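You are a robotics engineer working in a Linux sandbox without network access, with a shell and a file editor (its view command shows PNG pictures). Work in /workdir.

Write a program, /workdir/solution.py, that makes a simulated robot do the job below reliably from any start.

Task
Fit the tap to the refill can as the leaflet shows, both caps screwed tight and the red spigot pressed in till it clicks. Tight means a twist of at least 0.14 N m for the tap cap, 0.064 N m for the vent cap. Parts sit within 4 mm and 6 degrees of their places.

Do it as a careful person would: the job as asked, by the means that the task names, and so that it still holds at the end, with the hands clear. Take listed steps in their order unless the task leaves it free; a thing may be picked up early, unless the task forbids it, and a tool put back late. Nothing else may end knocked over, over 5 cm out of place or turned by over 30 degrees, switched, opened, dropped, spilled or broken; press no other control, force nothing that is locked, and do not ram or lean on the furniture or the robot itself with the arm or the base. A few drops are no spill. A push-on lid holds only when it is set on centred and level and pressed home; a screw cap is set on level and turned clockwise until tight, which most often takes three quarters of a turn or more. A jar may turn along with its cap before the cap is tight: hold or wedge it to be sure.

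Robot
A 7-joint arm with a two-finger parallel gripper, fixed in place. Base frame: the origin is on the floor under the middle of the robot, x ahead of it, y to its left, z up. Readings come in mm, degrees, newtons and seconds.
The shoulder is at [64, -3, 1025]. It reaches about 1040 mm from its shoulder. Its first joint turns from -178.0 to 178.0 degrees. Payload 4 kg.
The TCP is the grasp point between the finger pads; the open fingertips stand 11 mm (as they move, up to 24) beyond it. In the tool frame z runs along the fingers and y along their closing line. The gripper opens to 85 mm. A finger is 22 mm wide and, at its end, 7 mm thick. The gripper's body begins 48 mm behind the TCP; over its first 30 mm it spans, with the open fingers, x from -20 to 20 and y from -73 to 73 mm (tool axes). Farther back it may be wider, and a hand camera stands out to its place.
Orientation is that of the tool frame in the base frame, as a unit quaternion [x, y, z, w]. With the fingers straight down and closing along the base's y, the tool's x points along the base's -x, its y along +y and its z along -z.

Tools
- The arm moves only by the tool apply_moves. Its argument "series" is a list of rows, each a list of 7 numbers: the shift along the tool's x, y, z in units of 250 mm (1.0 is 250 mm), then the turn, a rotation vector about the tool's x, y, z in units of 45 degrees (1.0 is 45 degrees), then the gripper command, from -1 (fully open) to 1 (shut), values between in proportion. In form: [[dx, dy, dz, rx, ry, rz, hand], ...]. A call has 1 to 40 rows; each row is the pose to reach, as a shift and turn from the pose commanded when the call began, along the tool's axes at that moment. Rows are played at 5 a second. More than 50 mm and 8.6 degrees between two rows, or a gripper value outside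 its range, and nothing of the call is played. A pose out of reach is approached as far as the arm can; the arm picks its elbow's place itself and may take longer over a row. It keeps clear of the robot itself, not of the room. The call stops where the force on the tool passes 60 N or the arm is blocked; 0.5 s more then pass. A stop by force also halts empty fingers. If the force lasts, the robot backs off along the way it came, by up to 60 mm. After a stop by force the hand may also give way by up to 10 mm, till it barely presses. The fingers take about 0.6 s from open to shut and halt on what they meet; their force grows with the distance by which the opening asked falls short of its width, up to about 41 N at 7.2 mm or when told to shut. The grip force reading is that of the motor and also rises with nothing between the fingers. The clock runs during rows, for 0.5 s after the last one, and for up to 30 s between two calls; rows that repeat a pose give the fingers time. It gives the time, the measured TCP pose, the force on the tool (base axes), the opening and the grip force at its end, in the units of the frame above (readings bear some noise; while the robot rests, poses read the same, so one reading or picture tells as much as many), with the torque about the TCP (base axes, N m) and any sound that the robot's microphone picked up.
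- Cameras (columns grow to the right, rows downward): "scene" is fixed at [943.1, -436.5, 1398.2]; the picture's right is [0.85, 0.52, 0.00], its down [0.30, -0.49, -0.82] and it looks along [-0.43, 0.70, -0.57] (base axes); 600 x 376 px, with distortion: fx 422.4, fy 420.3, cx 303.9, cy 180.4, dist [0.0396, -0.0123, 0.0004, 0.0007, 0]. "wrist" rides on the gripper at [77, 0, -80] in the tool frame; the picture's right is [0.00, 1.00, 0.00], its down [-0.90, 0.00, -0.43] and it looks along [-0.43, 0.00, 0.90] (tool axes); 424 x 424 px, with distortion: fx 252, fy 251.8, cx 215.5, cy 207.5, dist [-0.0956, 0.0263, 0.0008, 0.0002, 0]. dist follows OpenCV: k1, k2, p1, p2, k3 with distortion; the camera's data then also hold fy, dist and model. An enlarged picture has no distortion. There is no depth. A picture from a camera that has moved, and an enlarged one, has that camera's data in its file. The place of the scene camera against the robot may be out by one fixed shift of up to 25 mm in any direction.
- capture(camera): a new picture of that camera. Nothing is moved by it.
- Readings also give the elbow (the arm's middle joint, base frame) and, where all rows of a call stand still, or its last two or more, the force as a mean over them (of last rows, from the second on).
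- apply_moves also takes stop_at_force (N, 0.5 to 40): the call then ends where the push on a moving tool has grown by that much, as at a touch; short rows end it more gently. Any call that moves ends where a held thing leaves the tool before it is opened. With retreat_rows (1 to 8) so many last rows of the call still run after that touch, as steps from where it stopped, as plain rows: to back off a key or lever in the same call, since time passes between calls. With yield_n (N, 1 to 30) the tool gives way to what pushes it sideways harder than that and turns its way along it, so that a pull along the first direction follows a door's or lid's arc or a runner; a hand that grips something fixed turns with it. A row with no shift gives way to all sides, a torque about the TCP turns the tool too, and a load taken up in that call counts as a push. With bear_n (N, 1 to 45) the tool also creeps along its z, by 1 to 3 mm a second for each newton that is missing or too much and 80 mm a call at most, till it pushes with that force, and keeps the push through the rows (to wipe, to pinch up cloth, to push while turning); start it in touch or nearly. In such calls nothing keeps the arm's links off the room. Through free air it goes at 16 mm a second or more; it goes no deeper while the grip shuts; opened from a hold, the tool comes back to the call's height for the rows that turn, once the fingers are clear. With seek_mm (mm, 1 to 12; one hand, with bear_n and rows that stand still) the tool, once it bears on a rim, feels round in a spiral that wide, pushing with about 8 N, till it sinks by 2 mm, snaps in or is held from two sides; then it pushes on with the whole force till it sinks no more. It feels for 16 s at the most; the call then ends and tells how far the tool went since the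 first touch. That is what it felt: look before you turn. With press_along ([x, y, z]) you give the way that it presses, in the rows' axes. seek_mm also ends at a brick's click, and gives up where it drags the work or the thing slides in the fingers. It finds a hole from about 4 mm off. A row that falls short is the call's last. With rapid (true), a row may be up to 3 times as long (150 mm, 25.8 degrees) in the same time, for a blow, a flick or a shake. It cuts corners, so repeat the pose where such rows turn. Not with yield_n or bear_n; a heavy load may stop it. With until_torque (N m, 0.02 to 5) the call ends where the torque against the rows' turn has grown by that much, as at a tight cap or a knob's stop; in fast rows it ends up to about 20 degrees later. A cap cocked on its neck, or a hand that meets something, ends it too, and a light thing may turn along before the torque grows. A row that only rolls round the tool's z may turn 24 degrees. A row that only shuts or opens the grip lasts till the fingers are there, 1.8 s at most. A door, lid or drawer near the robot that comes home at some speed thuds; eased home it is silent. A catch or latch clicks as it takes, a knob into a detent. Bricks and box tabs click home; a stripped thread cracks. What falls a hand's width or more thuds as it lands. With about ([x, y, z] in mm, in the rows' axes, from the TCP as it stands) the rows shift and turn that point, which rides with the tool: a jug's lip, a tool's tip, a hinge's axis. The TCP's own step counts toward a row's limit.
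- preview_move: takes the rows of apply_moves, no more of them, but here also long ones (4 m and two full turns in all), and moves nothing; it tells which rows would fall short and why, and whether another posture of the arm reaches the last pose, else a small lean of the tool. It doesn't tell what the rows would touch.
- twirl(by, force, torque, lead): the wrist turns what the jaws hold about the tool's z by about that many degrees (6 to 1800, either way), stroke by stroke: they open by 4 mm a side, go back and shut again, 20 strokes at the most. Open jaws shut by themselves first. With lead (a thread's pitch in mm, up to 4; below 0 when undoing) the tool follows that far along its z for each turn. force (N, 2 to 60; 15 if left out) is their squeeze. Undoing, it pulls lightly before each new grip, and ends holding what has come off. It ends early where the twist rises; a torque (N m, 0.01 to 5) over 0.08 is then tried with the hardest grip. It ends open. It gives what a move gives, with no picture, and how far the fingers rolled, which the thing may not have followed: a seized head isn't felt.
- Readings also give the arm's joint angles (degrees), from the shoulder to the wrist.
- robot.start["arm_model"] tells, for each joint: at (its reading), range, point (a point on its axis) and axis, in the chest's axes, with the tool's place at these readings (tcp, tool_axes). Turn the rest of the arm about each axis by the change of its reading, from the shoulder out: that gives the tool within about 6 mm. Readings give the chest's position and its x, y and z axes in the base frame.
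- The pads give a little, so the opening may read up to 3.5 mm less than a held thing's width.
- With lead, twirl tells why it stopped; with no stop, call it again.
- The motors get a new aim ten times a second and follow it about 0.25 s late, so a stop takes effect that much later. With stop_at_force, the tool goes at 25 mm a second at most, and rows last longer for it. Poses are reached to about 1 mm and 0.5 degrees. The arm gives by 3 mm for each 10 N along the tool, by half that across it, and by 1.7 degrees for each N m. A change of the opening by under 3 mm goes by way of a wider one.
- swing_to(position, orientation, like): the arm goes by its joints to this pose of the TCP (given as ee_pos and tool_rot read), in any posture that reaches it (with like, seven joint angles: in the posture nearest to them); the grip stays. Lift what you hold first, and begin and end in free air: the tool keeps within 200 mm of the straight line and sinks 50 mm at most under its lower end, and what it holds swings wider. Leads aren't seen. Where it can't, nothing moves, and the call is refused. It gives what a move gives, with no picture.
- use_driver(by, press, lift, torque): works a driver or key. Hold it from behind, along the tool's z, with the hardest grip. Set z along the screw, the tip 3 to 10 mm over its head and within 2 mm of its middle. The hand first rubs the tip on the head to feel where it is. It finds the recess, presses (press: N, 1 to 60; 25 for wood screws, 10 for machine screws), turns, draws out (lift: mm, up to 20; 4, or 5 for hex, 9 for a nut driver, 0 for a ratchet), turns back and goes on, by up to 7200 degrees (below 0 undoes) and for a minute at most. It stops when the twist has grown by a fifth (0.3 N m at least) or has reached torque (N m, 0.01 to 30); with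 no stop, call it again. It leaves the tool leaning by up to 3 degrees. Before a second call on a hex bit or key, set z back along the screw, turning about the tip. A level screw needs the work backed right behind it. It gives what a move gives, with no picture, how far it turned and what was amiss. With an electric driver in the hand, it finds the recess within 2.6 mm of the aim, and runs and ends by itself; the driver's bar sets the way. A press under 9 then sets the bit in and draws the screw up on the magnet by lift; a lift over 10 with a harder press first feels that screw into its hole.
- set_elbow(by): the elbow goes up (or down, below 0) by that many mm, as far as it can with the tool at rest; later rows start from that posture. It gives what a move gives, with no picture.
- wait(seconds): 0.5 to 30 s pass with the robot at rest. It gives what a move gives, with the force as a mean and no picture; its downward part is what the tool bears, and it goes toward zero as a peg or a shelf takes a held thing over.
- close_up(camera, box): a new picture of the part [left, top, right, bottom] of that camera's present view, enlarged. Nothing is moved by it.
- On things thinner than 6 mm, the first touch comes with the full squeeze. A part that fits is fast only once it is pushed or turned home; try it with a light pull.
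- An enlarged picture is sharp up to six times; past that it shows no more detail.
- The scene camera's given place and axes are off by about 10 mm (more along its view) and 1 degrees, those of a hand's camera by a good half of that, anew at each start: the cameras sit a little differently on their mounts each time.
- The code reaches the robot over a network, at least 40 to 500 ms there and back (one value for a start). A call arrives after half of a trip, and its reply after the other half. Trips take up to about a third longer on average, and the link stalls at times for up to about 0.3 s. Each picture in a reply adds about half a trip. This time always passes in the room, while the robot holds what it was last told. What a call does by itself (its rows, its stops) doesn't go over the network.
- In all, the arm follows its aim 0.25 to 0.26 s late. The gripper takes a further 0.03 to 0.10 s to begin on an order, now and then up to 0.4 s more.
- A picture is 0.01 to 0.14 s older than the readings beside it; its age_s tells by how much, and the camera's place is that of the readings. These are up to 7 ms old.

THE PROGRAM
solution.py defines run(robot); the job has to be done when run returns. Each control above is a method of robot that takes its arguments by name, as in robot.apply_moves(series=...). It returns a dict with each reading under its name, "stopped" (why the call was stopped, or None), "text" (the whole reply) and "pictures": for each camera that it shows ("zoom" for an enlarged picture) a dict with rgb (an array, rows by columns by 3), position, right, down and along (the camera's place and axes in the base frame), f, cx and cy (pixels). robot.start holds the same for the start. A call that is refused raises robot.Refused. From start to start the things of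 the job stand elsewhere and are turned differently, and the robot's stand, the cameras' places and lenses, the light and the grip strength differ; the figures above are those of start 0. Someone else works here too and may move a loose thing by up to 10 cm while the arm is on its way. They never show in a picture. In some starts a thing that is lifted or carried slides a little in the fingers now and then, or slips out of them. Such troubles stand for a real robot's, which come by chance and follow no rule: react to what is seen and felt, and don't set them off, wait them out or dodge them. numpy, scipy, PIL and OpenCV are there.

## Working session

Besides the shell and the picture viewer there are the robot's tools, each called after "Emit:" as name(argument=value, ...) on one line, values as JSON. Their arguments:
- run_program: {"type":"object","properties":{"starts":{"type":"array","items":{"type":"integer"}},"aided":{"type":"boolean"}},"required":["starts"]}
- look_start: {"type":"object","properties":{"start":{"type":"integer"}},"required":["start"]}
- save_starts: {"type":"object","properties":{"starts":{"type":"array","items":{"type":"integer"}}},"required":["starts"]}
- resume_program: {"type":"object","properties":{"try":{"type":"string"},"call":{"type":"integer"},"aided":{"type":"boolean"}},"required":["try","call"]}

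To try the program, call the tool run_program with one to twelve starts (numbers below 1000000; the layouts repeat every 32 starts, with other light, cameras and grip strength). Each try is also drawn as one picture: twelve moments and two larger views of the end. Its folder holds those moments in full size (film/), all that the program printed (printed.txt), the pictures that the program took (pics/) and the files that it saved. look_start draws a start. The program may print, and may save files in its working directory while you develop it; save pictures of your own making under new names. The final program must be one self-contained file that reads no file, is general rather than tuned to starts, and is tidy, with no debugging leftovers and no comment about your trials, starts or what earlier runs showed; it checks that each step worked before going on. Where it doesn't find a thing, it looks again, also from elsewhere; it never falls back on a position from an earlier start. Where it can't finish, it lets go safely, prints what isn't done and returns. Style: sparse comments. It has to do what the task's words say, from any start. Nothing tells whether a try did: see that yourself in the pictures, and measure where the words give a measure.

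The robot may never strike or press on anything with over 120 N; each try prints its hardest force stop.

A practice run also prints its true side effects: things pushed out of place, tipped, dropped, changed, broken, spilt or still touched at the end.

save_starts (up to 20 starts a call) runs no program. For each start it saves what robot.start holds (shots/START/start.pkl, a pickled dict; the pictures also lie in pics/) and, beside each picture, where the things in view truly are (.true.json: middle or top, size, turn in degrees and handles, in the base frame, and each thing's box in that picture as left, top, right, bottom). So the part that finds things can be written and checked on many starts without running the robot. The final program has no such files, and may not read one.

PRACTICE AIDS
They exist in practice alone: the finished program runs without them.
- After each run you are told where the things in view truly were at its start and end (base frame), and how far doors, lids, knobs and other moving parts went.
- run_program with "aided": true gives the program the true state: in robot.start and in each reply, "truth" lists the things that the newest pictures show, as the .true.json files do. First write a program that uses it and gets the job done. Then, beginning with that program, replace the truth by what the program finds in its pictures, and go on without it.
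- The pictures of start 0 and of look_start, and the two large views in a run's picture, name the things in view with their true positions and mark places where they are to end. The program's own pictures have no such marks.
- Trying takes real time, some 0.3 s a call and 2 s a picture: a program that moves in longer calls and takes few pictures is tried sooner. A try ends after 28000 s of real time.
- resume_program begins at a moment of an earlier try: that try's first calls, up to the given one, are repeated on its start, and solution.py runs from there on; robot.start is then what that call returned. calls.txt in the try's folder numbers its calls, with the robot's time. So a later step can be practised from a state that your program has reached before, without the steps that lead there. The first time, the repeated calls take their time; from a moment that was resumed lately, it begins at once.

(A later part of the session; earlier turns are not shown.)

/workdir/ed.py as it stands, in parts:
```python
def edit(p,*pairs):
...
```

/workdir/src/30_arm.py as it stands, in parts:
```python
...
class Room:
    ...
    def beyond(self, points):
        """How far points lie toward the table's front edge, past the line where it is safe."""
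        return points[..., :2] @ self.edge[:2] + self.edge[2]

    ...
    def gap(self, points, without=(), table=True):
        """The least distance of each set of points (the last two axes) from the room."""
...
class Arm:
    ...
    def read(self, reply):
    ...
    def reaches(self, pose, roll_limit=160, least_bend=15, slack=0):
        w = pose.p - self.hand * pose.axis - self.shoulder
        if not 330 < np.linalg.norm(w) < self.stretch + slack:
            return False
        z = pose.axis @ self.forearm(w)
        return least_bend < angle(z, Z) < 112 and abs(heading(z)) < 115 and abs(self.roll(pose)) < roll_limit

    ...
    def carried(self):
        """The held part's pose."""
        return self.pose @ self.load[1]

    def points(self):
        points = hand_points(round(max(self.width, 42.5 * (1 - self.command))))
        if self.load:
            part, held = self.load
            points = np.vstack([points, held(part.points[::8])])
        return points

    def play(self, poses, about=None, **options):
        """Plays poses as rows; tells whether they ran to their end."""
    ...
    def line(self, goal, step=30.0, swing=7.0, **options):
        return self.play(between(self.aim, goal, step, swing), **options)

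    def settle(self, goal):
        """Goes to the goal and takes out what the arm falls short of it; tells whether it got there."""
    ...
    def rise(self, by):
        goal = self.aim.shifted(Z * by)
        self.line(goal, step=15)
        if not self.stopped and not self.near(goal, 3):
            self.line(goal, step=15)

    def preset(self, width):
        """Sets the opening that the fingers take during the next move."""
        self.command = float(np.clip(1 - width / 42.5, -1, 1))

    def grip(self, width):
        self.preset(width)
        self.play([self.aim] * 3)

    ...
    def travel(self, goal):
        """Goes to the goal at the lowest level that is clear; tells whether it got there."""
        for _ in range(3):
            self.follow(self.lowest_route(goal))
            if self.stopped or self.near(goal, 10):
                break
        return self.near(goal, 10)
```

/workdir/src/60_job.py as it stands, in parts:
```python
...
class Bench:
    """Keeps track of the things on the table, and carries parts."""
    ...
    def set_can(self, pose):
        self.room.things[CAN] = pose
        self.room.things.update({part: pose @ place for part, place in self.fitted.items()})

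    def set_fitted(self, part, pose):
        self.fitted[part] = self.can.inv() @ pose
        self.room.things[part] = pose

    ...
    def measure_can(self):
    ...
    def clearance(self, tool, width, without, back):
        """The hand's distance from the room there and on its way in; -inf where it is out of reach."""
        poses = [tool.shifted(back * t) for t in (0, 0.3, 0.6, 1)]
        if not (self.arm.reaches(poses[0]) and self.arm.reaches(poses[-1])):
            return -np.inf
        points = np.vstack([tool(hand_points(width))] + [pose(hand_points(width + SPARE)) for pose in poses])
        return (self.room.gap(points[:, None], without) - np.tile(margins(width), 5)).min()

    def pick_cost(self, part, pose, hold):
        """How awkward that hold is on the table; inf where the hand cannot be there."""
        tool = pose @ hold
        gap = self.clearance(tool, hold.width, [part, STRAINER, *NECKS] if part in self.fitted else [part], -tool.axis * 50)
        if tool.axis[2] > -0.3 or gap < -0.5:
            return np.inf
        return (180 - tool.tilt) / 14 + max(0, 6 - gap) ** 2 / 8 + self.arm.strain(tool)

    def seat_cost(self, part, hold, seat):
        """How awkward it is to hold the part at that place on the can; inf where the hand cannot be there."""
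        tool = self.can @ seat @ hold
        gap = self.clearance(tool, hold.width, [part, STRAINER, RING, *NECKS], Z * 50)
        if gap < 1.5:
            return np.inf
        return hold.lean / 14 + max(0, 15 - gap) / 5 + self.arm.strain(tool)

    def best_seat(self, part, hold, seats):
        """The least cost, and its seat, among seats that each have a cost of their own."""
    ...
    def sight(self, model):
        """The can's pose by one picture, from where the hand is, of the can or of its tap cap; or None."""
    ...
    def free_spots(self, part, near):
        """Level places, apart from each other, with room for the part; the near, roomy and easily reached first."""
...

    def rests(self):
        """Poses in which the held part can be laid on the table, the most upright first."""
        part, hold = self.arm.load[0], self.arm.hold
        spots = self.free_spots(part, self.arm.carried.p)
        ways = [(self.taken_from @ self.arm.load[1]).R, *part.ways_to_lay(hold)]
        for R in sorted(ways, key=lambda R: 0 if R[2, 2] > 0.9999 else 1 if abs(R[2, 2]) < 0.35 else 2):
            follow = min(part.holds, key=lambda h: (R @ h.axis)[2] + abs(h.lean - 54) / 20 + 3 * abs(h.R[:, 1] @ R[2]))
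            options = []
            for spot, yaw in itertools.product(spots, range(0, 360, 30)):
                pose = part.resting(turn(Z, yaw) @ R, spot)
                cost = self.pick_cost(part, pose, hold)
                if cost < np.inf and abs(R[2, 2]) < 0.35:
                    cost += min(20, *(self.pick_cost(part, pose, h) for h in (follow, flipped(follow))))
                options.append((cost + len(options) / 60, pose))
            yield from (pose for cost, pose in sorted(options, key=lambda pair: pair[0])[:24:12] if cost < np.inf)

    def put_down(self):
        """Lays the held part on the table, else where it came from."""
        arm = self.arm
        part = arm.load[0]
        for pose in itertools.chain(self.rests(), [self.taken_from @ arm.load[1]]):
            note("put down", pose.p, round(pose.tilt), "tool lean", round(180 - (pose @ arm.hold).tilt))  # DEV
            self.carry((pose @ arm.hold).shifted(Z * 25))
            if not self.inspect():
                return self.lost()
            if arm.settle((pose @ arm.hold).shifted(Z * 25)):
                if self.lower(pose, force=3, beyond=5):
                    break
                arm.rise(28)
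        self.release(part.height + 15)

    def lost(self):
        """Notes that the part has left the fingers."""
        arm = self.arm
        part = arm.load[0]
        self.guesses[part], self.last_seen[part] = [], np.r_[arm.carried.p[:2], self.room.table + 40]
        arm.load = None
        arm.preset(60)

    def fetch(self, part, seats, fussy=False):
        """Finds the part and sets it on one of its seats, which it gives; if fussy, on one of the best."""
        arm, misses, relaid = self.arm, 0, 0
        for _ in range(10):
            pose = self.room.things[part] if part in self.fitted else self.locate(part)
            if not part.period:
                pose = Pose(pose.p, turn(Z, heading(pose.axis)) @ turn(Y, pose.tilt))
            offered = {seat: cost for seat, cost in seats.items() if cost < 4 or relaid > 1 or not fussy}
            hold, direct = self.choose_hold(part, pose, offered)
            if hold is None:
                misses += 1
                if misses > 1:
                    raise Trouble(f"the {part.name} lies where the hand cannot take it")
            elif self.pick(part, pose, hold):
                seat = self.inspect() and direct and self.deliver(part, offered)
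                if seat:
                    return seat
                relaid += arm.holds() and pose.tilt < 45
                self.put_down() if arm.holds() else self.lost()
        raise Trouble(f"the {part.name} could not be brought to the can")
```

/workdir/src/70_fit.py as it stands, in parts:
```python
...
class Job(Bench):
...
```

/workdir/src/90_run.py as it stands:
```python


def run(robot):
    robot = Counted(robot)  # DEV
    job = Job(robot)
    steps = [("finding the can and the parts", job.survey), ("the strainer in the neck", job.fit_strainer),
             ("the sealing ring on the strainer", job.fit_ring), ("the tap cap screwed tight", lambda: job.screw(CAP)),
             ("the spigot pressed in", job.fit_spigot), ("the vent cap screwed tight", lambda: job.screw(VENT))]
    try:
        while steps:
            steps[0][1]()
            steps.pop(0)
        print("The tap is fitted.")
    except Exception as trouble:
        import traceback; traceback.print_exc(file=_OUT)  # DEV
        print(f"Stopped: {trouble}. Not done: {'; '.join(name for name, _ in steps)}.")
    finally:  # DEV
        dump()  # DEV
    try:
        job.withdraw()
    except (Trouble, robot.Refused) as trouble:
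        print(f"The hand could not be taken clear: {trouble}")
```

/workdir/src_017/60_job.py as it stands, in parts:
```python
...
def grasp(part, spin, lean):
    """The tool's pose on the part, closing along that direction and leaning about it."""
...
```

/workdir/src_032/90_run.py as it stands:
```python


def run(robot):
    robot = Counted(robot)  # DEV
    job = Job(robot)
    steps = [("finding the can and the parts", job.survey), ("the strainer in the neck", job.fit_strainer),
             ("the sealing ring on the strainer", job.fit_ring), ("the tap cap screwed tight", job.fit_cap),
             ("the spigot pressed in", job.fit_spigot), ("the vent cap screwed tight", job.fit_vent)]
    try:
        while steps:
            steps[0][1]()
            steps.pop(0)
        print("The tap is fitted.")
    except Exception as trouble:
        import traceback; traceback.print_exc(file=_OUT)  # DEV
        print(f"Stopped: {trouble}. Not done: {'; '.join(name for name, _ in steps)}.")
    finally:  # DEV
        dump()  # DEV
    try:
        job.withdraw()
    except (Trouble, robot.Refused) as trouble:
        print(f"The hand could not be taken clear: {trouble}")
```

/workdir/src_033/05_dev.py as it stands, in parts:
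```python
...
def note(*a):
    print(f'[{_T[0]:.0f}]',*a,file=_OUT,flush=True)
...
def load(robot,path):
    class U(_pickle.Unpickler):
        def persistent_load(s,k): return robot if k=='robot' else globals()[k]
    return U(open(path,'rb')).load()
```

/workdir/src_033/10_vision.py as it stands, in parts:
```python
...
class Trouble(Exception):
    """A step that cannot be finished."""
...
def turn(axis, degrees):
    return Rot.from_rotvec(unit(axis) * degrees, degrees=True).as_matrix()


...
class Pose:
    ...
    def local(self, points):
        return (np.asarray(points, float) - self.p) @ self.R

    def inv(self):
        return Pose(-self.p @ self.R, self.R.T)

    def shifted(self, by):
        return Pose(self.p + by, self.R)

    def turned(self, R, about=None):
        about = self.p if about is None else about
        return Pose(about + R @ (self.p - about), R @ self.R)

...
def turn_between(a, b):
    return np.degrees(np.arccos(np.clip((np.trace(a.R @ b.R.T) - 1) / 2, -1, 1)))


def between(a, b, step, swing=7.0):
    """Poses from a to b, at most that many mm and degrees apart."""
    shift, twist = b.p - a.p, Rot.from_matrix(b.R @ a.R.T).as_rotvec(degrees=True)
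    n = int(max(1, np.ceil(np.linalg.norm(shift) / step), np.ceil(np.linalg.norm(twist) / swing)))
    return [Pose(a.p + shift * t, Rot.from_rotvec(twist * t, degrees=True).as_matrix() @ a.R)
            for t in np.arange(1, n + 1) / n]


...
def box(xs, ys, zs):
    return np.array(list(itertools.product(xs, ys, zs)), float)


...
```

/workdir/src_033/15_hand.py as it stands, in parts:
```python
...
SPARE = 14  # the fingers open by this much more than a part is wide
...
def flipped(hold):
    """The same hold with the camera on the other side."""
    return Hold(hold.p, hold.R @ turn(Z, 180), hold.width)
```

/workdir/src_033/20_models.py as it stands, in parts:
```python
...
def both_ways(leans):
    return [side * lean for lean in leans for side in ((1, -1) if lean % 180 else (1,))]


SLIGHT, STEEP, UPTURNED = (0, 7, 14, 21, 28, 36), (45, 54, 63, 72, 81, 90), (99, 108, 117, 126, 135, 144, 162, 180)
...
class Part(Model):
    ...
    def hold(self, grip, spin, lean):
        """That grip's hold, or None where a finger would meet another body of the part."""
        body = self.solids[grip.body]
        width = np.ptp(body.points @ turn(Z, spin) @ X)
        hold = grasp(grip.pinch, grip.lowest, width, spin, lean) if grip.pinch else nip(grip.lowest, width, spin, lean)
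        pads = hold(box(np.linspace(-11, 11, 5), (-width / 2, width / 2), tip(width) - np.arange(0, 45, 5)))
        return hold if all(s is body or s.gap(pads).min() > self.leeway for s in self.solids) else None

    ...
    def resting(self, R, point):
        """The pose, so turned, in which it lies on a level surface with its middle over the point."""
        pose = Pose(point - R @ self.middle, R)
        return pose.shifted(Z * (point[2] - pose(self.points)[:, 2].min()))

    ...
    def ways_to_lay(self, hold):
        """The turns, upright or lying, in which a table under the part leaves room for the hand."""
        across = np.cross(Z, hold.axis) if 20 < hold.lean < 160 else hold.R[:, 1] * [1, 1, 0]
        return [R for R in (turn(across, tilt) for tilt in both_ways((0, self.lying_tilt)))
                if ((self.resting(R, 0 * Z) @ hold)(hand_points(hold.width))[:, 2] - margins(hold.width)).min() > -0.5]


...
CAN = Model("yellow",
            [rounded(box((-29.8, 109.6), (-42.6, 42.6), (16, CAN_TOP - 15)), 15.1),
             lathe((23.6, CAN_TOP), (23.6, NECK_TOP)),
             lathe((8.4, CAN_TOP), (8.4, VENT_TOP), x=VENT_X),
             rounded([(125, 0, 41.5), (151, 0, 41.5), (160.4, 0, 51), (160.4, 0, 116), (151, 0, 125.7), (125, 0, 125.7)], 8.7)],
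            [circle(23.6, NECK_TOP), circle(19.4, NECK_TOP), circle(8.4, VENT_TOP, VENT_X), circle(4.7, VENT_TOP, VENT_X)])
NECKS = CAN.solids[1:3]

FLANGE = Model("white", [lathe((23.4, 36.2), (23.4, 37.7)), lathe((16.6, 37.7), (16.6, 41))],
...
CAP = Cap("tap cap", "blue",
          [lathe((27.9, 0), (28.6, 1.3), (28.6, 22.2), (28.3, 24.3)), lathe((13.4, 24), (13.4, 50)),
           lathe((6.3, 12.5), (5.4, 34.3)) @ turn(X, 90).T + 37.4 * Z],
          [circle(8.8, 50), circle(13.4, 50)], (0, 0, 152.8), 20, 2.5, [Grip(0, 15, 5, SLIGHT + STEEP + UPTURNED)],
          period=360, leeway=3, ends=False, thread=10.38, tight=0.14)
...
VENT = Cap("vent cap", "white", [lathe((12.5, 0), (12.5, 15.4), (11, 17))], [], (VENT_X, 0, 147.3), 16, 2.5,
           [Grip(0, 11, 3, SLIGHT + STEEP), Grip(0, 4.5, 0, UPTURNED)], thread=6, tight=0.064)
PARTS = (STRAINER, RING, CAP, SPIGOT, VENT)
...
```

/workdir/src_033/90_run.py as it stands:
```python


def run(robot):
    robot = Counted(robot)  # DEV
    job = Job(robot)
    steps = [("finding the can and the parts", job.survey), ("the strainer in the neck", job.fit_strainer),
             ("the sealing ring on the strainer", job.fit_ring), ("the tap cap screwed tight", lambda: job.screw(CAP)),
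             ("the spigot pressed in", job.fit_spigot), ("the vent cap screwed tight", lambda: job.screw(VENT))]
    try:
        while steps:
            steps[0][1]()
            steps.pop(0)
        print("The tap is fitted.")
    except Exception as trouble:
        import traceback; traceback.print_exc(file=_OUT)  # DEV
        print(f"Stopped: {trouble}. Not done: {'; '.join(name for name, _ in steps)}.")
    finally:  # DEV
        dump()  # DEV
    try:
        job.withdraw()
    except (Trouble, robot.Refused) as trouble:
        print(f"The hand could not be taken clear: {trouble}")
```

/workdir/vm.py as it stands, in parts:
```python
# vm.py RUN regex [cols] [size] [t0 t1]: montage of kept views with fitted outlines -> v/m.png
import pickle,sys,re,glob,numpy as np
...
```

```bash
cd /workdir && awk -F'[][]' '$2>=665 && $2<1010' runs/033_start72/notes.txt | grep -v -E "travel|attune|candidate" | cut -c1-170 | head -50; python3 vm.py 33:72 'study|pick' 4 260 590 670
```

```text
[665]   recognise tap cap [282.86 503.37 514.41] tilt 25.3 yaw 20 sup 0.16 ov 0.19 sh 0.24
[720]   recognise tap cap [369.   419.69 764.41] tilt 0.4 yaw 38 sup 0.94 ov 0.93 sh 0.93
[720]   holds 68 5.0
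[720] pick tap cap lean 14 w 57 tool lean 14 roll 88
[734]   hover [-0.18  0.35  0.  ] 0.98 0.92
[740]   gripped 55.4 14.3 [0.11 0.02 0.04]
[741]   in hand [-0.15 -0.28  0.92] [ 0.23 -0.37 -0.74] 0.99 0.94 0.94 55.4
[741] carry 14 [(27, 43), (42, 54), (39, 52), (36, 42), (31, 42), (32, 46), (33, 51), (40, 60), (31, 45), (31, 43), (31, 43), (37, 56)]
[759]   in hand [-2.48 -0.07  3.68] [ 0.38  2.83 -2.43] 0.95 0.95 0.85 54.4
[759]   target [0.97 0.27 0.  ] -0.3 0.57 0.5
[759] put down [330.57 475.79 739.76] 0 tool lean 12
[759] carry 11 [(22, 32), (27, 59), (28, 52), (27, 53), (24, 32), (29, 29), (30, 69), (23, 35), (25, 43), (25, 49), (25, 53)]
[770]   in hand [-0.54  0.01  0.46] [-0.03  0.18 -0.19] 0.98 0.94 0.88 54.1
[778]   lowered [ 0.84  0.12 -0.81] 0.4 [-0.8  0.   0.3] False
[795]   recognise tap cap [330.95 475.98 764.31] tilt 0.3 yaw 0 sup 0.93 ov 0.92 sh 0.92
[795]   holds 90 5.0
[795] pick tap cap lean 14 w 57 tool lean 14 roll 51
[805]   hover [0.04 0.29 0.  ] 0.96 0.9
[810]   gripped 56.9 23.2 [-0.01  0.05  0.06]
[812]   in hand [-0.21  0.23  0.78] [ 0.18 -0.34  0.14] 1.0 0.95 0.92 56.9
[812] carry 13 [(21, 35), (35, 37), (29, 28), (27, 30), (27, 44), (25, 52), (28, 56), (39, 60), (23, 41), (22, 37), (22, 32), (26, 33)]
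[826]   in hand [-4.14 -0.08  6.92] [-1.23  9.48  5.46] 0.99 0.91 0.87 56.9
[826]   target [0.85 0.02 0.  ] -0.79 0.89 0.57
[826] put down [330.57 475.79 739.76] 0 tool lean 5
[826] carry 11 [(20, 32), (23, 60), (25, 55), (24, 51), (23, 31), (29, 29), (29, 66), (20, 36), (21, 41), (21, 47), (21, 55)]
[845]   in hand [-0.4  -0.    0.09] [0.09 0.46 0.52] 0.97 0.85 0.82 56.9
[855]   lowered [-0.37 -0.56 -1.2 ] 0.6 [0.1 0.2 0.9] False
[872]   recognise tap cap [330.03 476.61 764.28] tilt 0.2 yaw -30 sup 0.93 ov 0.94 sh 0.94
[872]   holds 67 3.7
[872] pick tap cap lean 21 w 57 tool lean 21 roll 78
[883]   hover [0.   0.38 0.  ] 1.0 0.91
[888]   gripped 56.6 21.0 [-0.12  0.18 -0.07]
[889]   in hand [ 0.1  -0.4   0.46] [-0.02 -0.12  0.21] 0.97 0.97 0.94 56.6
[889] carry 13 [(19, 34), (38, 45), (30, 35), (25, 28), (23, 31), (20, 41), (23, 52), (28, 57), (37, 58), (20, 42), (17, 38), (18, 31), (21, 32)]
[900]   in hand [ 0.35 -0.01  0.37] [ 1.04  0.4  -2.61] 0.91 0.9 0.91 56.0
[900]   target [ 0.99 -0.14  0.  ] 0.05 0.79 0.77
[907]   lowered [-0.16 -0.21 -1.03] 0.8 [0.5 0.5 0.2] False
[912]   rolled 65 of 65 [  0.4   -0.15 160.65] yaw -34 T -0.02 [-2.1 -2.6  7.9] 56.0 J [ 57.2 -53.1] 
[926]   target [-0.88  0.92  0.  ] 0.04 0.78 0.63
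[926]   regrip lean 21 [0.   0.   1.57] 3.7 0.98 0.88
[926]    check [-0.11 -0.13  0.  ] 0.98
[940]   rolled 115 of 115 [  1.25   1.1  160.44] yaw -146 T 0.07 [-1.9 -4.5  8.2] 56.7 J [ 62.3 -50. ] 
[954]   target [ 0.4  -0.04  0.  ] -0.01 0.8 0.6
[954]   regrip lean 21 [0.   0.   0.41] -0.3 0.87 0.86
[954]    check [-0.18 -0.15  0.  ] 0.92
[966]   rolled 105 of 105 [  0.13   1.71 158.94] yaw 109 T 0.02 [ 0.  -1.   6.8] 55.5 J [ 64.7 -55.9] 
[980]   target [0.79 0.35 0.  ] -0.47 0.8 0.63
[980]   regrip lean 21 [0.   0.   0.98] 1.3 0.96 0.86
[980]    check [ 0.03 -0.23  0.  ] 0.98
[995]   rolled 115 of 115 [  1.33   0.89 157.85] yaw -5 T 0.03 [-0.2 -1.3  7.5] 56.6 J [ 67.1 -49.6] 
```

View /workdir/v/m.png

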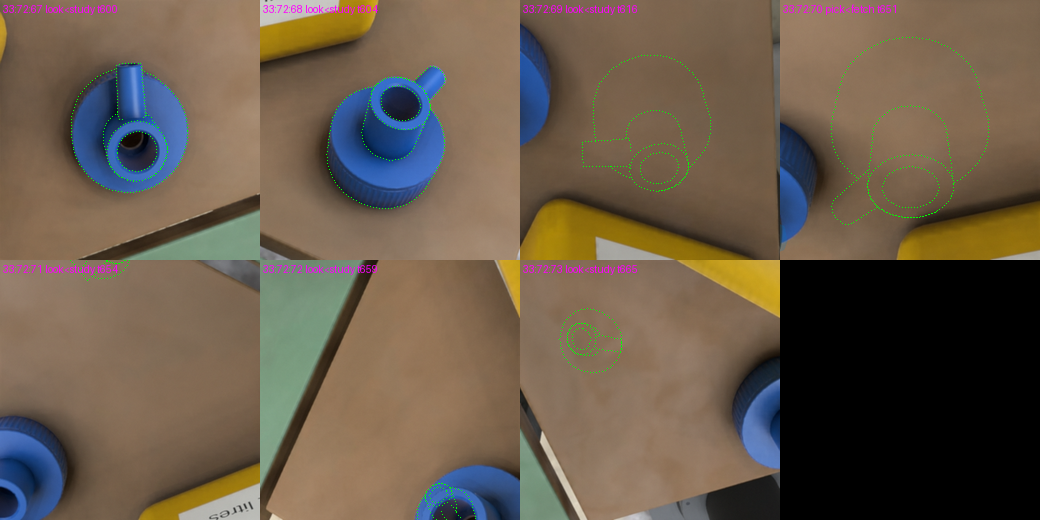

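```bash
cd /workdir && python3 vm.py 33:66 'measure_can' 3 400 0 420; python3 -c "
from PIL import Image
i=Image.open('/workdir/v/m.png');print(i.size)"; cat shots/2/pics/000_scene.true.json | python3 -c "
import json,sys
for t in json.load(sys.stdin)['things']: print({k:v for k,v in t.items() if k!='box'})"
```

```text
(1200, 800)
{'name': 'refill can', 'centre': [489.0, 504.0, 823.0], 'size': [216.0, 112.0, 167.0], 'yaw': 131.0, 'tilt': 0, 'foot_top_z': [740.0, 907.0]}
{'name': 'strainer cup', 'centre': [649.0, 363.0, 761.0], 'size': [47.0, 44.0, 41.0], 'yaw': -36.0, 'tilt': 0, 'foot_top_z': [740.0, 781.0]}
{'name': 'sealing ring', 'centre': [674.0, 168.0, 764.0], 'size': [47.0, 47.0, 4.0], 'yaw': -45.0, 'tilt': 0, 'foot_top_z': [762.0, 766.0]}
{'name': 'tap cap', 'centre': [464.0, 320.0, 765.0], 'size': [57.0, 62.0, 50.0], 'yaw': 92.0, 'tilt': 0, 'foot_top_z': [740.0, 790.0]}
{'name': 'tap spigot', 'centre': [577.0, 286.0, 761.0], 'size': [36.0, 25.0, 42.0], 'yaw': 148.0, 'tilt': 0, 'foot_top_z': [740.0, 782.0]}
{'name': 'vent cap', 'centre': [874.0, 81.0, 748.0], 'size': [25.0, 25.0, 17.0], 'yaw': -12.0, 'tilt': 0, 'foot_top_z': [740.0, 757.0]}
```

View /workdir/v/m.png

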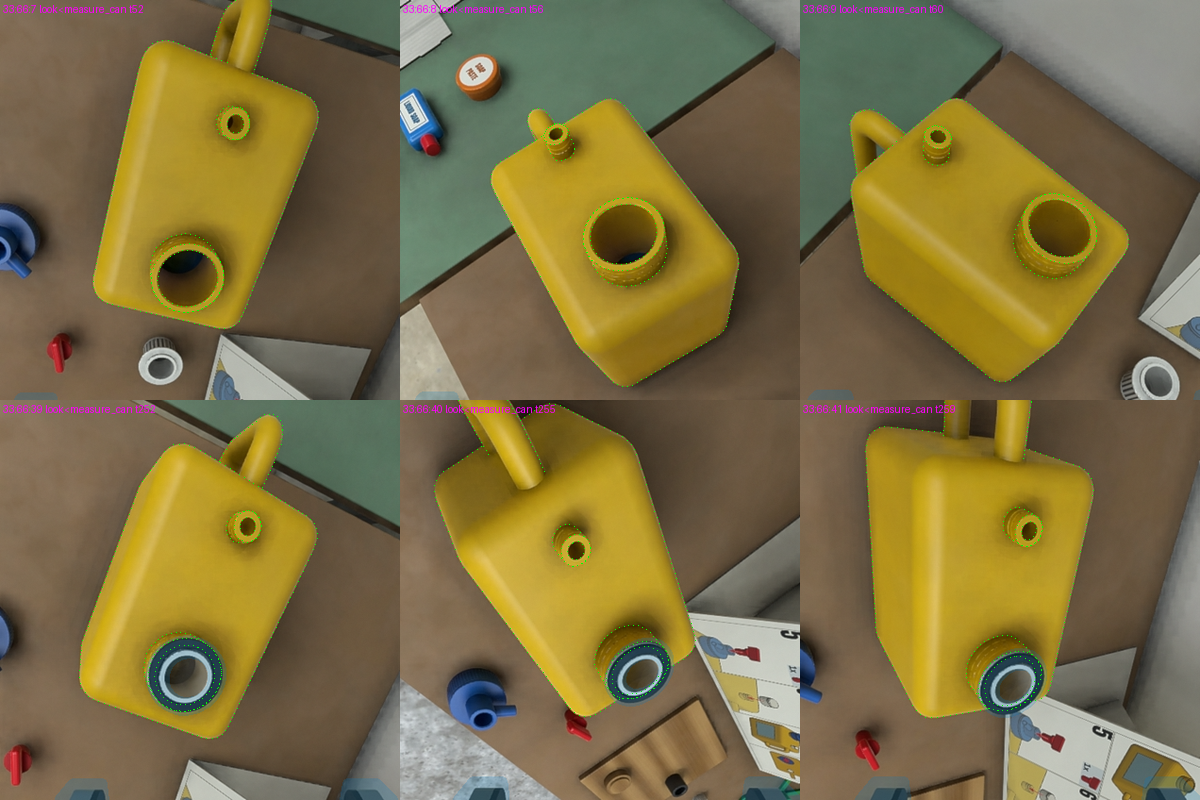

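```bash
cd /workdir && cat > /tmp/e2.py <<'E'
exec(open('/workdir/ed.py').read())
edit('20_models.py',
('''NECKS = CAN.solids[1:3]
''','''NECKS, HANDLE = CAN.solids[1:3], CAN.solids[3]
HANDLE_HOLDS = [Pose((153, 0, 0)) @ grasp(122, 100, 17, spin, lean) for lean in both_ways(SLIGHT + STEEP) for spin in (90, 270)]
'''))
edit('60_job.py',
('''    def lost(self):
''','''    def slides(self):
        """Curves along which the can follows its handle, stays on the table and meets nothing; the shortest first."""
        room, can = self.room, self.can
        foot = box((-30, 110), (-43, 43), [0])
        body = np.vstack([box(np.linspace(-42, 122, 16), np.linspace(-56, 56, 11), (8, 25, 140)), HANDLE.points[::6]])
        table = ConvexHull(np.vstack([self.spots, can(foot)])[:, :2]).equations
        least = min(room.gap(can(body), [CAN, *self.fitted], table=False) - 1, 10)
        for by, swing in sorted(itertools.product(both_ways((0, 40, 80, 120, 160)), both_ways((0, 15, 30, 45, 65))),
                                key=lambda way: abs(way[0]) + 2 * abs(way[1]))[1:]:
            step = Pose((by / 12, 0, 0)).turned(turn(Z, swing / 12), 20 * X)
            path = list(itertools.accumulate([step] * 12, Pose.__matmul__, initial=can))
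            if ((path[-1](foot)[:, :2] @ table[:, :2].T + table[:, 2]).max() < 30
                    and room.gap(np.array([q(body) for q in path]), [CAN, *self.fitted], table=False).min() > least):
                yield path

    def plan_slide(self, part, pose):
        """The tool's poses that slide the can till the part can be taken and the necks are in reach; or None."""
        def at(can, measure):
            self.set_can(can)
            return measure()

        def handle_gaps():
            return [self.clearance(self.can @ hold, 17, [HANDLE], Z * 50) for hold in HANDLE_HOLDS]

        def part_holds():
            return [hold for hold in holds if self.pick_cost(part, pose, hold) < np.inf]

        def necks_free():
            return all(any(self.seat_cost(cap, hold, cap.seat) < 4 for hold in cap.holds if hold.lean < 25) for cap in (CAP, VENT))

        can, holds, plan = self.can, [hold for hold in part.holds if (pose.R @ hold.axis)[2] < -0.3], None
        holds = at(can.shifted(-500 * Z), part_holds)
        self.set_can(can)
        for path in list(self.slides()):
            gaps = np.min([at(q, handle_gaps) for q in path[::6]], axis=0)
            if gaps.max() > 2 and len(part_holds()) > len(holds) // 8 and necks_free():
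                plan = [q @ HANDLE_HOLDS[(gaps > 2).argmax()] for q in path]
                break
        self.set_can(can)
        return plan

    def lost(self):
'''))
E
python3 /tmp/e2.py
cat > t40.py <<'E'
exec(open('/workdir/off.py').read())
import sys,collections,time
trace=lambda a:None;note=lambda *a:None
cases=[c for f in sorted(glob.glob('/tmp/cases*.pkl')) for c in pickle.load(open(f,'rb'))]
n=0
for st,i,p,R,ok in cases:
    if ok: continue
    job=load(None,f'/tmp/job{st}.pkl');room=job.room;part=PARTS[i];pose=Pose(p,R)
    for q in PARTS[:i+1]: room.things.pop(q,None)
    for q in PARTS[:i]: job.set_fitted(q,job.can@q.seat)
    room.things[part]=pose;t0=time.time()
    plan=job.plan_slide(part,pose);n+=bool(plan)
    g=max(job.clearance(job.can @ hold, 17, [HANDLE], Z * 50) for hold in HANDLE_HOLDS)
    print(st,part.name[:6],job.can.local(pose(part.middle)).round()[:2],'slides',len(list(job.slides())),'handle',round(g,1),plan and (round(np.linalg.norm(plan[-1].p-plan[0].p)),round(turn_between(plan[0],plan[-1])),round(180-plan[0].tilt)),round(time.time()-t0),'s',end=' | ',flush=True)
print(n)
E
timeout 570 python3 t40.py
```

```text
0 strain [-128.   27.] slides 37 handle 14.7 (106, 30, 0) 9 s | 0 sealin [142.  44.] slides 49 handle 14.7 (80, 0, 0) 12 s | 0 vent c [-134.  -24.] slides 38 handle 14.7 None 13 s | 2 strain [177. -69.] slides 20 handle 9.3 (40, 0, 0) 2 s | 2 strain [-58. -68.] slides 10 handle 9.3 (150, 65, 0) 4 s | 2 sealin [ -41. -174.] slides 23 handle 9.3 None 6 s | 2 sealin [-31. -95.] slides 9 handle 9.3 None 3 s | 2 sealin [186. -91.] slides 23 handle 9.3 (40, 0, 0) 3 s | 2 tap ca [-119.   52.] slides 13 handle 9.3 (150, 65, 0) 5 s | 2 spigot [ -75. -103.] slides 33 handle 9.3 (150, 65, 0) 8 s | 2 spigot [   5. -136.] slides 34 handle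 9.3 (183, 45, 7) 9 s | 2 vent c [  21. -152.] slides 35 handle 9.3 None 10 s | 4 strain [208. -77.] slides 6 handle 1.1 None 2 s | 4 sealin [ 121. -109.] slides 5 handle 1.1 None 3 s | 4 tap ca [-70. 108.] slides 20 handle 1.1 None 4 s | 4 tap ca [58. 89.] slides 6 handle 1.1 None 1 s | 4 spigot [167. 110.] slides 20 handle 1.1 None 4 s | 4 spigot [133. 108.] slides 20 handle 1.1 None 5 s | 4 spigot [206. -54.] slides 10 handle 1.1 None 3 s | 4 vent c [228. -89.] slides 14 handle 1.1 None 3 s | 4 vent c [22. 97.] slides 18 handle 1.1 None 3 s | 4 vent c [-8. 84.] slides 7 handle 1.1 None 1 s | 6 sealin [ 3. 89.] slides 8 handle 5.2 None 5 s | 6 spigot [128. 110.] slides 36 handle 5.2 (87, 15, 7) 7 s | 6 spigot [160.  87.] slides 34 handle 5.2 (101, 45, 7) 3 s | 8 strain [ 49. 184.] slides 32 handle 14.7 None 6 s | 8 sealin [-131.   71.] slides 33 handle 14.7 (40, 0, 0) 1 s | 8 tap ca [ -25. -103.] slides 19 handle 14.7 (80, 0, 0) 3 s | 8 spigot [40. 89.] slides 2 handle 14.7 None 1 s | 8 spigot [-81. 114.] slides 38 handle 14.7 (120, 0, 0) 4 s | 8 vent c [146. -48.] slides 2 handle 14.7 None 2 s | 8 vent c [-24.  77.] slides 21 handle 14.7 None 11 s | 10 sealin [ 98. -90.] slides 20 handle 14.7 (80, 0, 0) 10 s | 10 sealin [-49.  70.] slides 44 handle 14.7 (80, 0, 0) 13 s | 10 vent c [102. -78.] slides 23 handle 14.7 None 14 s | 12 spigot [ 65. -90.] slides 18 handle 14.7 (87, 15, 0) 5 s | 14 tap ca [203. -36.] slides 16 handle 14.7 (69, 30, 0) 3 s | 14 spigot [219.  77.] slides 25 handle 14.7 (35, 15, 0) 2 s | 14 spigot [152.  90.] slides 18 handle 14.7 (69, 30, 0) 2 s | 1 strain [ 144. -100.] slides 29 handle 5.2 (101, 45, 7) 4 s | 1 sealin [ -22. -190.] slides 45 handle 5.2 None 8 s | 1 spigot [158. -24.] slides 9 handle 5.2 None 3 s | 3 strain [ 85. -78.] slides 19 handle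 14.7 (160, 0, 0) 12 s | 3 vent c [ 26. -77.] slides 12 handle 14.7 None 19 s | 3 vent c [151.  33.] slides 2 handle 14.7 None 3 s | 5 strain [88. 93.] slides 10 handle 14.7 None 5 s | 5 spigot [198.  60.] slides 16 handle 14.7 (69, 30, 0) 2 s | 5 vent c [61. 74.] slides 6 handle 14.7 None 3 s | 7 strain [-166.  -16.] slides 34 handle 14.7 (80, 0, 0) 2 s | 7 strain [-135.   -8.] slides 34 handle 14.7 (80, 0, 0) 3 s | 7 sealin [40. 76.] slides 34 handle 14.7 (158, 45, 0) 13 s | 7 tap ca [-139.  -15.] slides 36 handle 14.7 (80, 0, 0) 2 s | 7 spigot [139.  64.] slides 17 handle 14.7 (102, 45, 0) 2 s | 9 strain [ 68. 141.] slides 29 handle 14.7 (130, 45, 0) 9 s | 9 sealin [201.   5.] slides 26 handle 14.7 (40, 0, 0) 4 s | 9 tap ca [ 14. 103.] slides 19 handle 14.7 (87, 15, 0) 8 s | 9 spigot [ 80. 124.] slides 37 handle 14.7 (79, 30, 0) 10 s | 9 vent c [ 70. -75.] slides 18 handle 14.7 None 15 s | 11 strain [71. 91.] slides 13 handle 1.1 None 2 s | 11 strain [224.  72.] slides 20 handle 1.1 None 3 s | 11 spigot [186.  21.] slides 7 handle 1.1 None 2 s | 11 spigot [199. -16.] slides 11 handle 1.1 None 2 s | 11 vent c [225. -51.] slides 21 handle 1.1 None 4 s | 11 vent c [241.  79.] slides 23 handle 1.1 None 5 s | 13 vent c [140.  34.] slides 1 handle 14.7 None 2 s | 15 tap ca [157. -51.] slides 0 handle 14.7 None 2 s | 31
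```

```bash
cd /workdir && cat e17.py && cat > /tmp/e3.py <<'E'
exec(open('/workdir/ed.py').read())
edit('20_models.py',('Pose((153, 0, 0)) @ grasp(122, 100','Pose((156, 0, 0)) @ grasp(121, 100'))
edit('60_job.py',
('table=False) - 1, 10)','table=False) - 4, 8)'),
('''gaps.max() > 2 and len(part_holds()) > len(holds) // 8 and''','''gaps.max() > 1 and len(part_holds()) > len(holds) // 20 and'''),
('(gaps > 2).argmax()','(gaps > 1).argmax()'),
('''        holds = at(can.shifted(-500 * Z), part_holds)
''','''        holds = at(can.shifted(-500 * Z), part_holds)[::2]
'''),
('''    def lost(self):
''','''    def make_room(self, part, pose):
        """Slides the can by its handle away from a part that lies too near it."""
        arm = self.arm
        self.measure_can()
        plan = self.plan_slide(part, pose)
        note("make room", plan and (plan[-1].p - plan[0].p, round(turn_between(plan[0], plan[-1])), round(180 - plan[0].tilt)))  # DEV
        arm.preset(17 + SPARE)
        if plan and arm.settle(plan[0].shifted(Z * 50)) and self.sight(CAN):
            if arm.line(plan[0], step=8, stop_at_force=5):
                arm.grip(0)
                if arm.holds():
                    arm.play([q for a, b in itertools.pairwise(plan) for q in between(a, b, 4)], stop_at_force=20)
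                    self.set_can(arm.pose @ plan[0].inv() @ self.can)
                    note("  slid", arm.pose.p - plan[-1].p, arm.force, arm.width, self.can.p, round(self.can.yaw, 1))  # DEV
                arm.grip(17 + SPARE)
            arm.rise(50)
            self.measure_can()

    def lost(self):
'''),
('''                misses += 1
                if misses > 1:
                    raise Trouble(f"the {part.name} lies where the hand cannot take it")
''','''                misses += 1
                if misses > 3:
                    raise Trouble(f"the {part.name} lies where the hand cannot take it")
                if part not in self.fitted:
                    self.make_room(part, pose)
'''),
('cost < 4 or relaid > 1 or not fussy','cost < 4 or relaid or not fussy'),
('''                self.put_down() if arm.holds() else self.lost()''','''                self.put_down(offered) if arm.holds() else self.lost()'''),
('''    def put_down(self):''','''    def put_down(self, seats=()):'''),
('self.rests(), [','self.rests(seats), ['),
(('''    def rests(self):''','''            yield from (pose for cost'''),'''    def next_holds(self, part, R, seats):
        """The holds that are wanted on a part that is laid down so turned, where its heading matters."""
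        if abs(R[2, 2]) < 0.35:
            hold = min(part.holds, key=lambda h: (R @ h.axis)[2] + abs(h.lean - 54) / 20 + 3 * abs(h.R[:, 1] @ R[2]))
            return [hold, flipped(hold)]
        if part is CAP and R[2, 2] > 0.9 and 0 < len(seats) < 6:
            return [min((h for h in part.holds if h.lean < 40), key=lambda h: self.best_seat(part, h, seats)[0])]
        return []

    def rests(self, seats):
        """Poses in which the held part can be laid on the table, the most upright first."""
        part, hold = self.arm.load[0], self.arm.hold
        spots = self.free_spots(part, self.arm.carried.p)
        ways = [(self.taken_from @ self.arm.load[1]).R, *part.ways_to_lay(hold)]
        for R in sorted(ways, key=lambda R: 0 if R[2, 2] > 0.9999 else 1 if abs(R[2, 2]) < 0.35 else 2):
            wanted, options = self.next_holds(part, R, seats), []
            for spot, yaw in itertools.product(spots, range(0, 360, 30)):
                pose = part.resting(turn(Z, yaw) @ R, spot)
                cost = self.pick_cost(part, pose, hold)
                if cost < np.inf and wanted:
                    cost += min(20, *(self.pick_cost(part, pose, h) for h in wanted))
                options.append((cost + len(options) / 60, pose))
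'''))
E
python3 /tmp/e3.py; timeout 570 python3 t40.py | tr '|' '\n' | grep -E "None|^ ?[0-9]+$" | cut -c1-70 | tr '\n' '|'
```

```text
# dev: injected drops and mis-aimed insertions
_follow,_lower,_fetch=Arm.follow,Bench.lower,Bench.fetch
_S={}
def follow(self,poses):
    part=self.load and self.load[0]
    if part in _S['drop'] and _sys._getframe(1).f_code.co_name=='carry':
        _S['drop'].remove(part);job=_S['job'];rng=_S['rng']
        P=np.array([q(self.load[1].p) for q in poses]);ok=np.flatnonzero((P[:,2]<job.room.table+_S['high'])&(P[:,:2]@job.room.edge[:2]+job.room.edge[2]<0))
        k=rng.choice(ok) if len(ok) else 0
        self.play(poses[:k+1])
        if part is not RING:
            for a in rng.permutation([55,-55,45,-45,35,-35]):
                q=self.aim.turned(turn(self.aim.R[:,1],a),self.carried(part.middle)).shifted(Z*15)
                if self.reaches(q) and job.room.gap(q(self.points()))>5: self.line(q);break
        note('!! INJECTED DROP',part.name,self.carried.p,round(self.carried.tilt))
        c=self.command;self.grip(85);self.line(self.aim.shifted(Z*25));self.command=c;self.play([self.aim]*3)
        return False
    return _follow(self,poses)
def lower(self,pose,**o):
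    part=self.arm.load[0]
    if part in _S['miss'] and _sys._getframe(1).f_code.co_name=='deliver':
        _S['miss'].remove(part);pose=pose.shifted(turn(Z,_S['rng'].uniform(0,360))@[3.0,0,0]);note('!! INJECTED MISS',part.name)
    return _lower(self,pose,**o)
def fetch(self,part,seats,**o):
    if part is SPIGOT and _S.pop('across',0): seats={s:c for s,c in seats.items() if c>10};note('!! INJECTED ACROSS')
    return _fetch(self,part,seats,**o)
Arm.follow,Bench.lower,Bench.fetch=follow,lower,fetch
_init=Job.__init__
def init(self,robot):
    _init(self,robot);rng=np.random.default_rng(int(abs(sum(robot.start['ee_pos']))*10+abs(robot.start['pictures']['wrist']['f'])*100))
    _S.update(job=self,rng=rng,drop=[p for p,c in zip(PARTS,DROP) if rng.random()<c],miss=[p for p in (CAP,SPIGOT,VENT) if rng.random()<MISS],across=rng.random()<ACROSS,high=HIGH)
Job.__init__=init
DROP,MISS,ACROSS,HIGH=(.4,.6,.6,.5,.4),.15,.15,230
 0 vent c [-134.  -24.] slides 39 handle 17.7 None 12 s | 2 sealin [ -41. -174.] slides 25 handle 10.7 None 7 s | 2 sealin [-31. -95.] slides 11 handle 10.7 None 5 s | 2 spigot [   5. -136.] slides 35 handle 10.7 None 9 s | 2 vent c [  21. -152.] slides 37 handle 10.7 None 12 s | 4 tap ca [58. 89.] slides 13 handle 2.5 None 4 s | 4 spigot [167. 110.] slides 21 handle 2.5 None 5 s | 4 vent c [228. -89.] slides 14 handle 2.5 None 5 s | 4 vent c [22. 97.] slides 19 handle 2.5 None 7 s | 4 vent c [-8. 84.] slides 13 handle 2.5 None 4 s | 8 strain [ 49. 184.] slides 33 handle 17.7 None 9 s | 8 vent c [146. -48.] slides 3 handle 17.7 None 3 s | 8 vent c [-24.  77.] slides 25 handle 17.7 None 10 s | 10 vent c [102. -78.] slides 25 handle 17.7 None 24 s | 12 spigot [ 65. -90.] slides 19 handle 17.7 None 8 s | 1 sealin [ -22. -190.] slides 46 handle 6.6 None 6 s | 3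 vent c [ 26. -77.] slides 15 handle 17.7 None 15 s | 3 vent c [151.  33.] slides 2 handle 17.7 None 3 s | 5 vent c [61. 74.] slides 16 handle 17.7 None 8 s | 9 vent c [ 70. -75.] slides 19 handle 17.7 None 12 s | 11 spigot [199. -16.] slides 14 handle 2.5 None 2 s | 11 vent c [225. -51.] slides 24 handle 2.5 None 4 s | 11 vent c [241.  79.] slides 25 handle 2.5 None 5 s | 13 vent c [140.  34.] slides 4 handle 17.7 None 2 s | 15 tap ca [157. -51.] slides 0 handle 17.7 None 1 s | 41|
```

```bash
cd /workdir && cat > /tmp/e4.py <<'E'
exec(open('/workdir/ed.py').read())
edit('60_job.py',
('''            return all(any(self.seat_cost(cap, hold, cap.seat) < 4 for hold in cap.holds if hold.lean < 25) for cap in (CAP, VENT))
''','''            return all(any(self.seat_cost(later, hold, later.seat) < 6 for hold in later.holds if hold.lean < 25)
                       for later in (CAP, SPIGOT, VENT) if later not in self.fitted)
'''))
E
python3 /tmp/e4.py
cat > e19.py <<'E'
# dev: injected drops beside the can
_carry=Bench.carry
_S={}
def carry(self,goal):
    arm=self.arm;part,held=arm.load
    if part in _S['drop'] and _sys._getframe(1).f_code.co_name=='hover':
        _S['drop'].remove(part);rng=_S['rng'];best=None
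        for _ in range(60):
            side=rng.choice([-1,1]);c=self.can((rng.uniform(-20,110),side*(58+part.radius+rng.uniform(2,12)),0))
            if self.room.beyond(c)>-30 or self.room.gap(c[None]+[0,0,15],[CAN],table=False)<45: continue
            far=np.linalg.norm((c-arm.shoulder)[:2])>np.linalg.norm((self.can((40,0,0))-arm.shoulder)[:2])
            for z in range(25,130,8):
                for yaw in range(0,360,30):
                    R=turn(Z,yaw)@arm.aim.R;q=Pose(c+Z*z-R@held.p,R)
                    if arm.reaches(q) and self.clearance(q,arm.hold.width,[part],Z*40)>0:
                        if best is None or z-25*far<best[0]: best=z-25*far,q
                        break
                else: continue
                break
            if best and _>14: break
        if best:
            arm.travel(best[1]);note('!! INJECTED DROP',part.name,self.can.local(arm.carried.p))
            c=arm.command;arm.grip(arm.width+12);arm.line(arm.aim.shifted(Z*60));arm.command=c;arm.play([arm.aim]*3)
            return
    return _carry(self,goal)
Bench.carry=carry
_init=Job.__init__
def init(self,robot):
    _init(self,robot);rng=np.random.default_rng(int(abs(sum(robot.start['ee_pos']))*10+abs(robot.start['pictures']['wrist']['f'])*100))
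    _S.update(rng=rng,drop=[PARTS[i] for i in rng.choice(5,2,replace=False)])
Job.__init__=init
E
cat e19.py src/90_run.py > /tmp/r19.py; ./build.sh /tmp/r19.py
```

```text
(no output)
```

Emit:
run_program(starts=[96,98,102,105,110,103])

```text
start 96: the program ran to its end; ended at 1306 s after 642 calls; force stops 0; side effects: none; picture: runs/034_start96/film.png
truly, at the start (base frame, mm): refill can middle [499.0, 398.0, 823.0], turned -178.0 degrees; strainer cup middle [645.0, 232.0, 761.0], turned 80.0 degrees; sealing ring middle [663.0, 31.0, 764.0], turned -49.0 degrees; tap cap middle [661.0, -78.0, 767.0], turned 17.0 degrees; tap spigot middle [551.0, 185.0, 761.0], turned -62.0 degrees; vent cap middle [741.0, -23.0, 758.0], turned -158.0 degrees; soap bar middle [103.0, 499.0, 751.0], turned -41.0 degrees; sample flask middle [169.0, 559.0, 750.0], turned -48.0 degrees
truly, at the end (base frame, mm): refill can middle [502.0, 402.0, 823.0], turned 178.0 degrees; tap cap middle [568.0, 404.0, 918.0], turned 164.0 degrees; tap spigot middle [567.0, 400.0, 941.0], turned -16.0 degrees; vent cap middle [472.0, 403.0, 896.0], turned 144.0 degrees; soap bar middle [103.0, 499.0, 751.0], turned -41.0 degrees; sample flask middle [169.0, 559.0, 750.0], turned -48.0 degrees
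The tap is fitted.

start 98: the program ran to its end; ended at 973 s after 465 calls; force stops 0; side effects: none; picture: runs/034_start98/film.png
truly, at the start (base frame, mm): refill can middle [489.0, 504.0, 823.0], turned 131.0 degrees; strainer cup middle [649.0, 363.0, 761.0], turned -36.0 degrees; sealing ring middle [674.0, 168.0, 764.0], turned -45.0 degrees; tap cap middle [464.0, 320.0, 765.0], turned 92.0 degrees; tap spigot middle [577.0, 286.0, 761.0], turned 148.0 degrees; vent cap middle [874.0, 81.0, 748.0], turned -12.0 degrees
truly, at the end (base frame, mm): refill can middle [470.0, 482.0, 823.0], turned 146.0 degrees; tap cap middle [526.0, 449.0, 918.0], turned 142.0 degrees; tap spigot middle [524.0, 446.0, 941.0], turned -38.0 degrees; vent cap middle [445.0, 498.0, 896.0], turned -79.0 degrees
The tap is fitted.

start 102: the program ran to its end; ended at 829 s after 550 calls; force stops 0; side effects: none; picture: runs/034_start102/film.png
truly, at the start (base frame, mm): refill can middle [494.0, 482.0, 823.0], turned -9.0 degrees; strainer cup middle [820.0, 188.0, 761.0], turned -69.0 degrees; sealing ring middle [639.0, 274.0, 764.0], turned -45.0 degrees; tap cap middle [687.0, 407.0, 772.0], turned 71.0 degrees; tap spigot middle [622.0, 197.0, 761.0], turned -11.0 degrees; vent cap middle [733.0, 165.0, 752.0], turned -135.0 degrees; tap parts board middle [711.0, 286.0, 758.0], turned -45.0 degrees
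truly, at the end (base frame, mm): refill can middle [494.0, 482.0, 823.0], turned -9.0 degrees; tap cap middle [431.0, 489.0, 928.0], turned 8.0 degrees; tap spigot middle [622.0, 197.0, 761.0], turned -11.0 degrees; vent cap middle [733.0, 165.0, 752.0], turned -135.0 degrees
Stopped: the tap cap could not be brought to the can. Not done: the tap cap screwed tight; the spigot pressed in; the vent cap screwed tight.

start 105: the program ran to its end; ended at 1182 s after 507 calls; force stops 0; side effects: none; picture: runs/034_start105/film.png
truly, at the start (base frame, mm): refill can middle [392.0, 498.0, 823.0], turned -32.0 degrees; strainer cup middle [712.0, 146.0, 761.0], turned 73.0 degrees; sealing ring middle [532.0, 238.0, 764.0], turned -45.0 degrees; tap cap middle [529.0, 389.0, 765.0], turned -64.0 degrees; tap spigot middle [636.0, 334.0, 771.0], turned 4.0 degrees; vent cap middle [493.0, 186.0, 748.0], turned -129.0 degrees; tap parts board middle [605.0, 251.0, 758.0], turned -45.0 degrees; rinsed bottle middle [783.0, 20.0, 764.0], turned -45.0 degrees
truly, at the end (base frame, mm): refill can middle [484.0, 373.0, 823.0], turned -49.0 degrees; tap cap middle [439.0, 420.0, 918.0], turned -47.0 degrees; tap spigot middle [441.0, 422.0, 941.0], turned 133.0 degrees; vent cap middle [504.0, 351.0, 896.0], turned 98.0 degrees; tap parts board middle [605.0, 251.0, 758.0], turned -45.0 degrees; rinsed bottle middle [783.0, 20.0, 764.0], turned -45.0 degrees
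The tap is fitted.

start 110: the program ran to its end; ended at 846 s after 424 calls; force stops 0; side effects: none; picture: runs/034_start110/film.png
truly, at the start (base frame, mm): refill can middle [388.0, 461.0, 823.0], turned 2.0 degrees; strainer cup middle [458.0, 297.0, 761.0], turned -145.0 degrees; sealing ring middle [578.0, 182.0, 764.0], turned -45.0 degrees; tap cap middle [746.0, 213.0, 775.0], turned 166.0 degrees; tap spigot middle [605.0, 383.0, 761.0], turned -69.0 degrees; vent cap middle [533.0, 315.0, 748.0], turned 58.0 degrees; tap parts board middle [650.0, 195.0, 758.0], turned -45.0 degrees
truly, at the end (base frame, mm): refill can middle [410.0, 434.0, 823.0], turned -56.0 degrees; tap cap middle [370.0, 486.0, 918.0], turned -61.0 degrees; tap spigot middle [374.0, 488.0, 941.0], turned -60.0 degrees; vent cap middle [427.0, 409.0, 896.0], turned -71.0 degrees; tap parts board middle [650.0, 195.0, 758.0], turned -45.0 degrees
The tap is fitted.

start 103: the program ran to its end; ended at 976 s after 513 calls; force stops 0; side effects: none; picture: runs/034_start103/film.png
truly, at the start (base frame, mm): refill can middle [513.0, 503.0, 823.0], turned -124.0 degrees; strainer cup middle [485.0, 306.0, 761.0], turned 148.0 degrees; sealing ring middle [638.0, 192.0, 764.0], turned -48.0 degrees; tap cap middle [656.0, 371.0, 765.0], turned -85.0 degrees; tap spigot middle [707.0, 144.0, 771.0], turned -23.0 degrees; vent cap middle [750.0, 70.0, 748.0], turned -54.0 degrees; soap bar middle [103.0, 640.0, 751.0], turned -41.0 degrees
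truly, at the end (base frame, mm): refill can middle [510.0, 506.0, 823.0], turned -127.0 degrees; tap cap middle [548.0, 561.0, 918.0], turned -148.0 degrees; tap spigot middle [550.0, 558.0, 941.0], turned 31.0 degrees; vent cap middle [492.0, 482.0, 896.0], turned -133.0 degrees; soap bar middle [103.0, 640.0, 751.0], turned -41.0 degrees
The tap is fitted.
```

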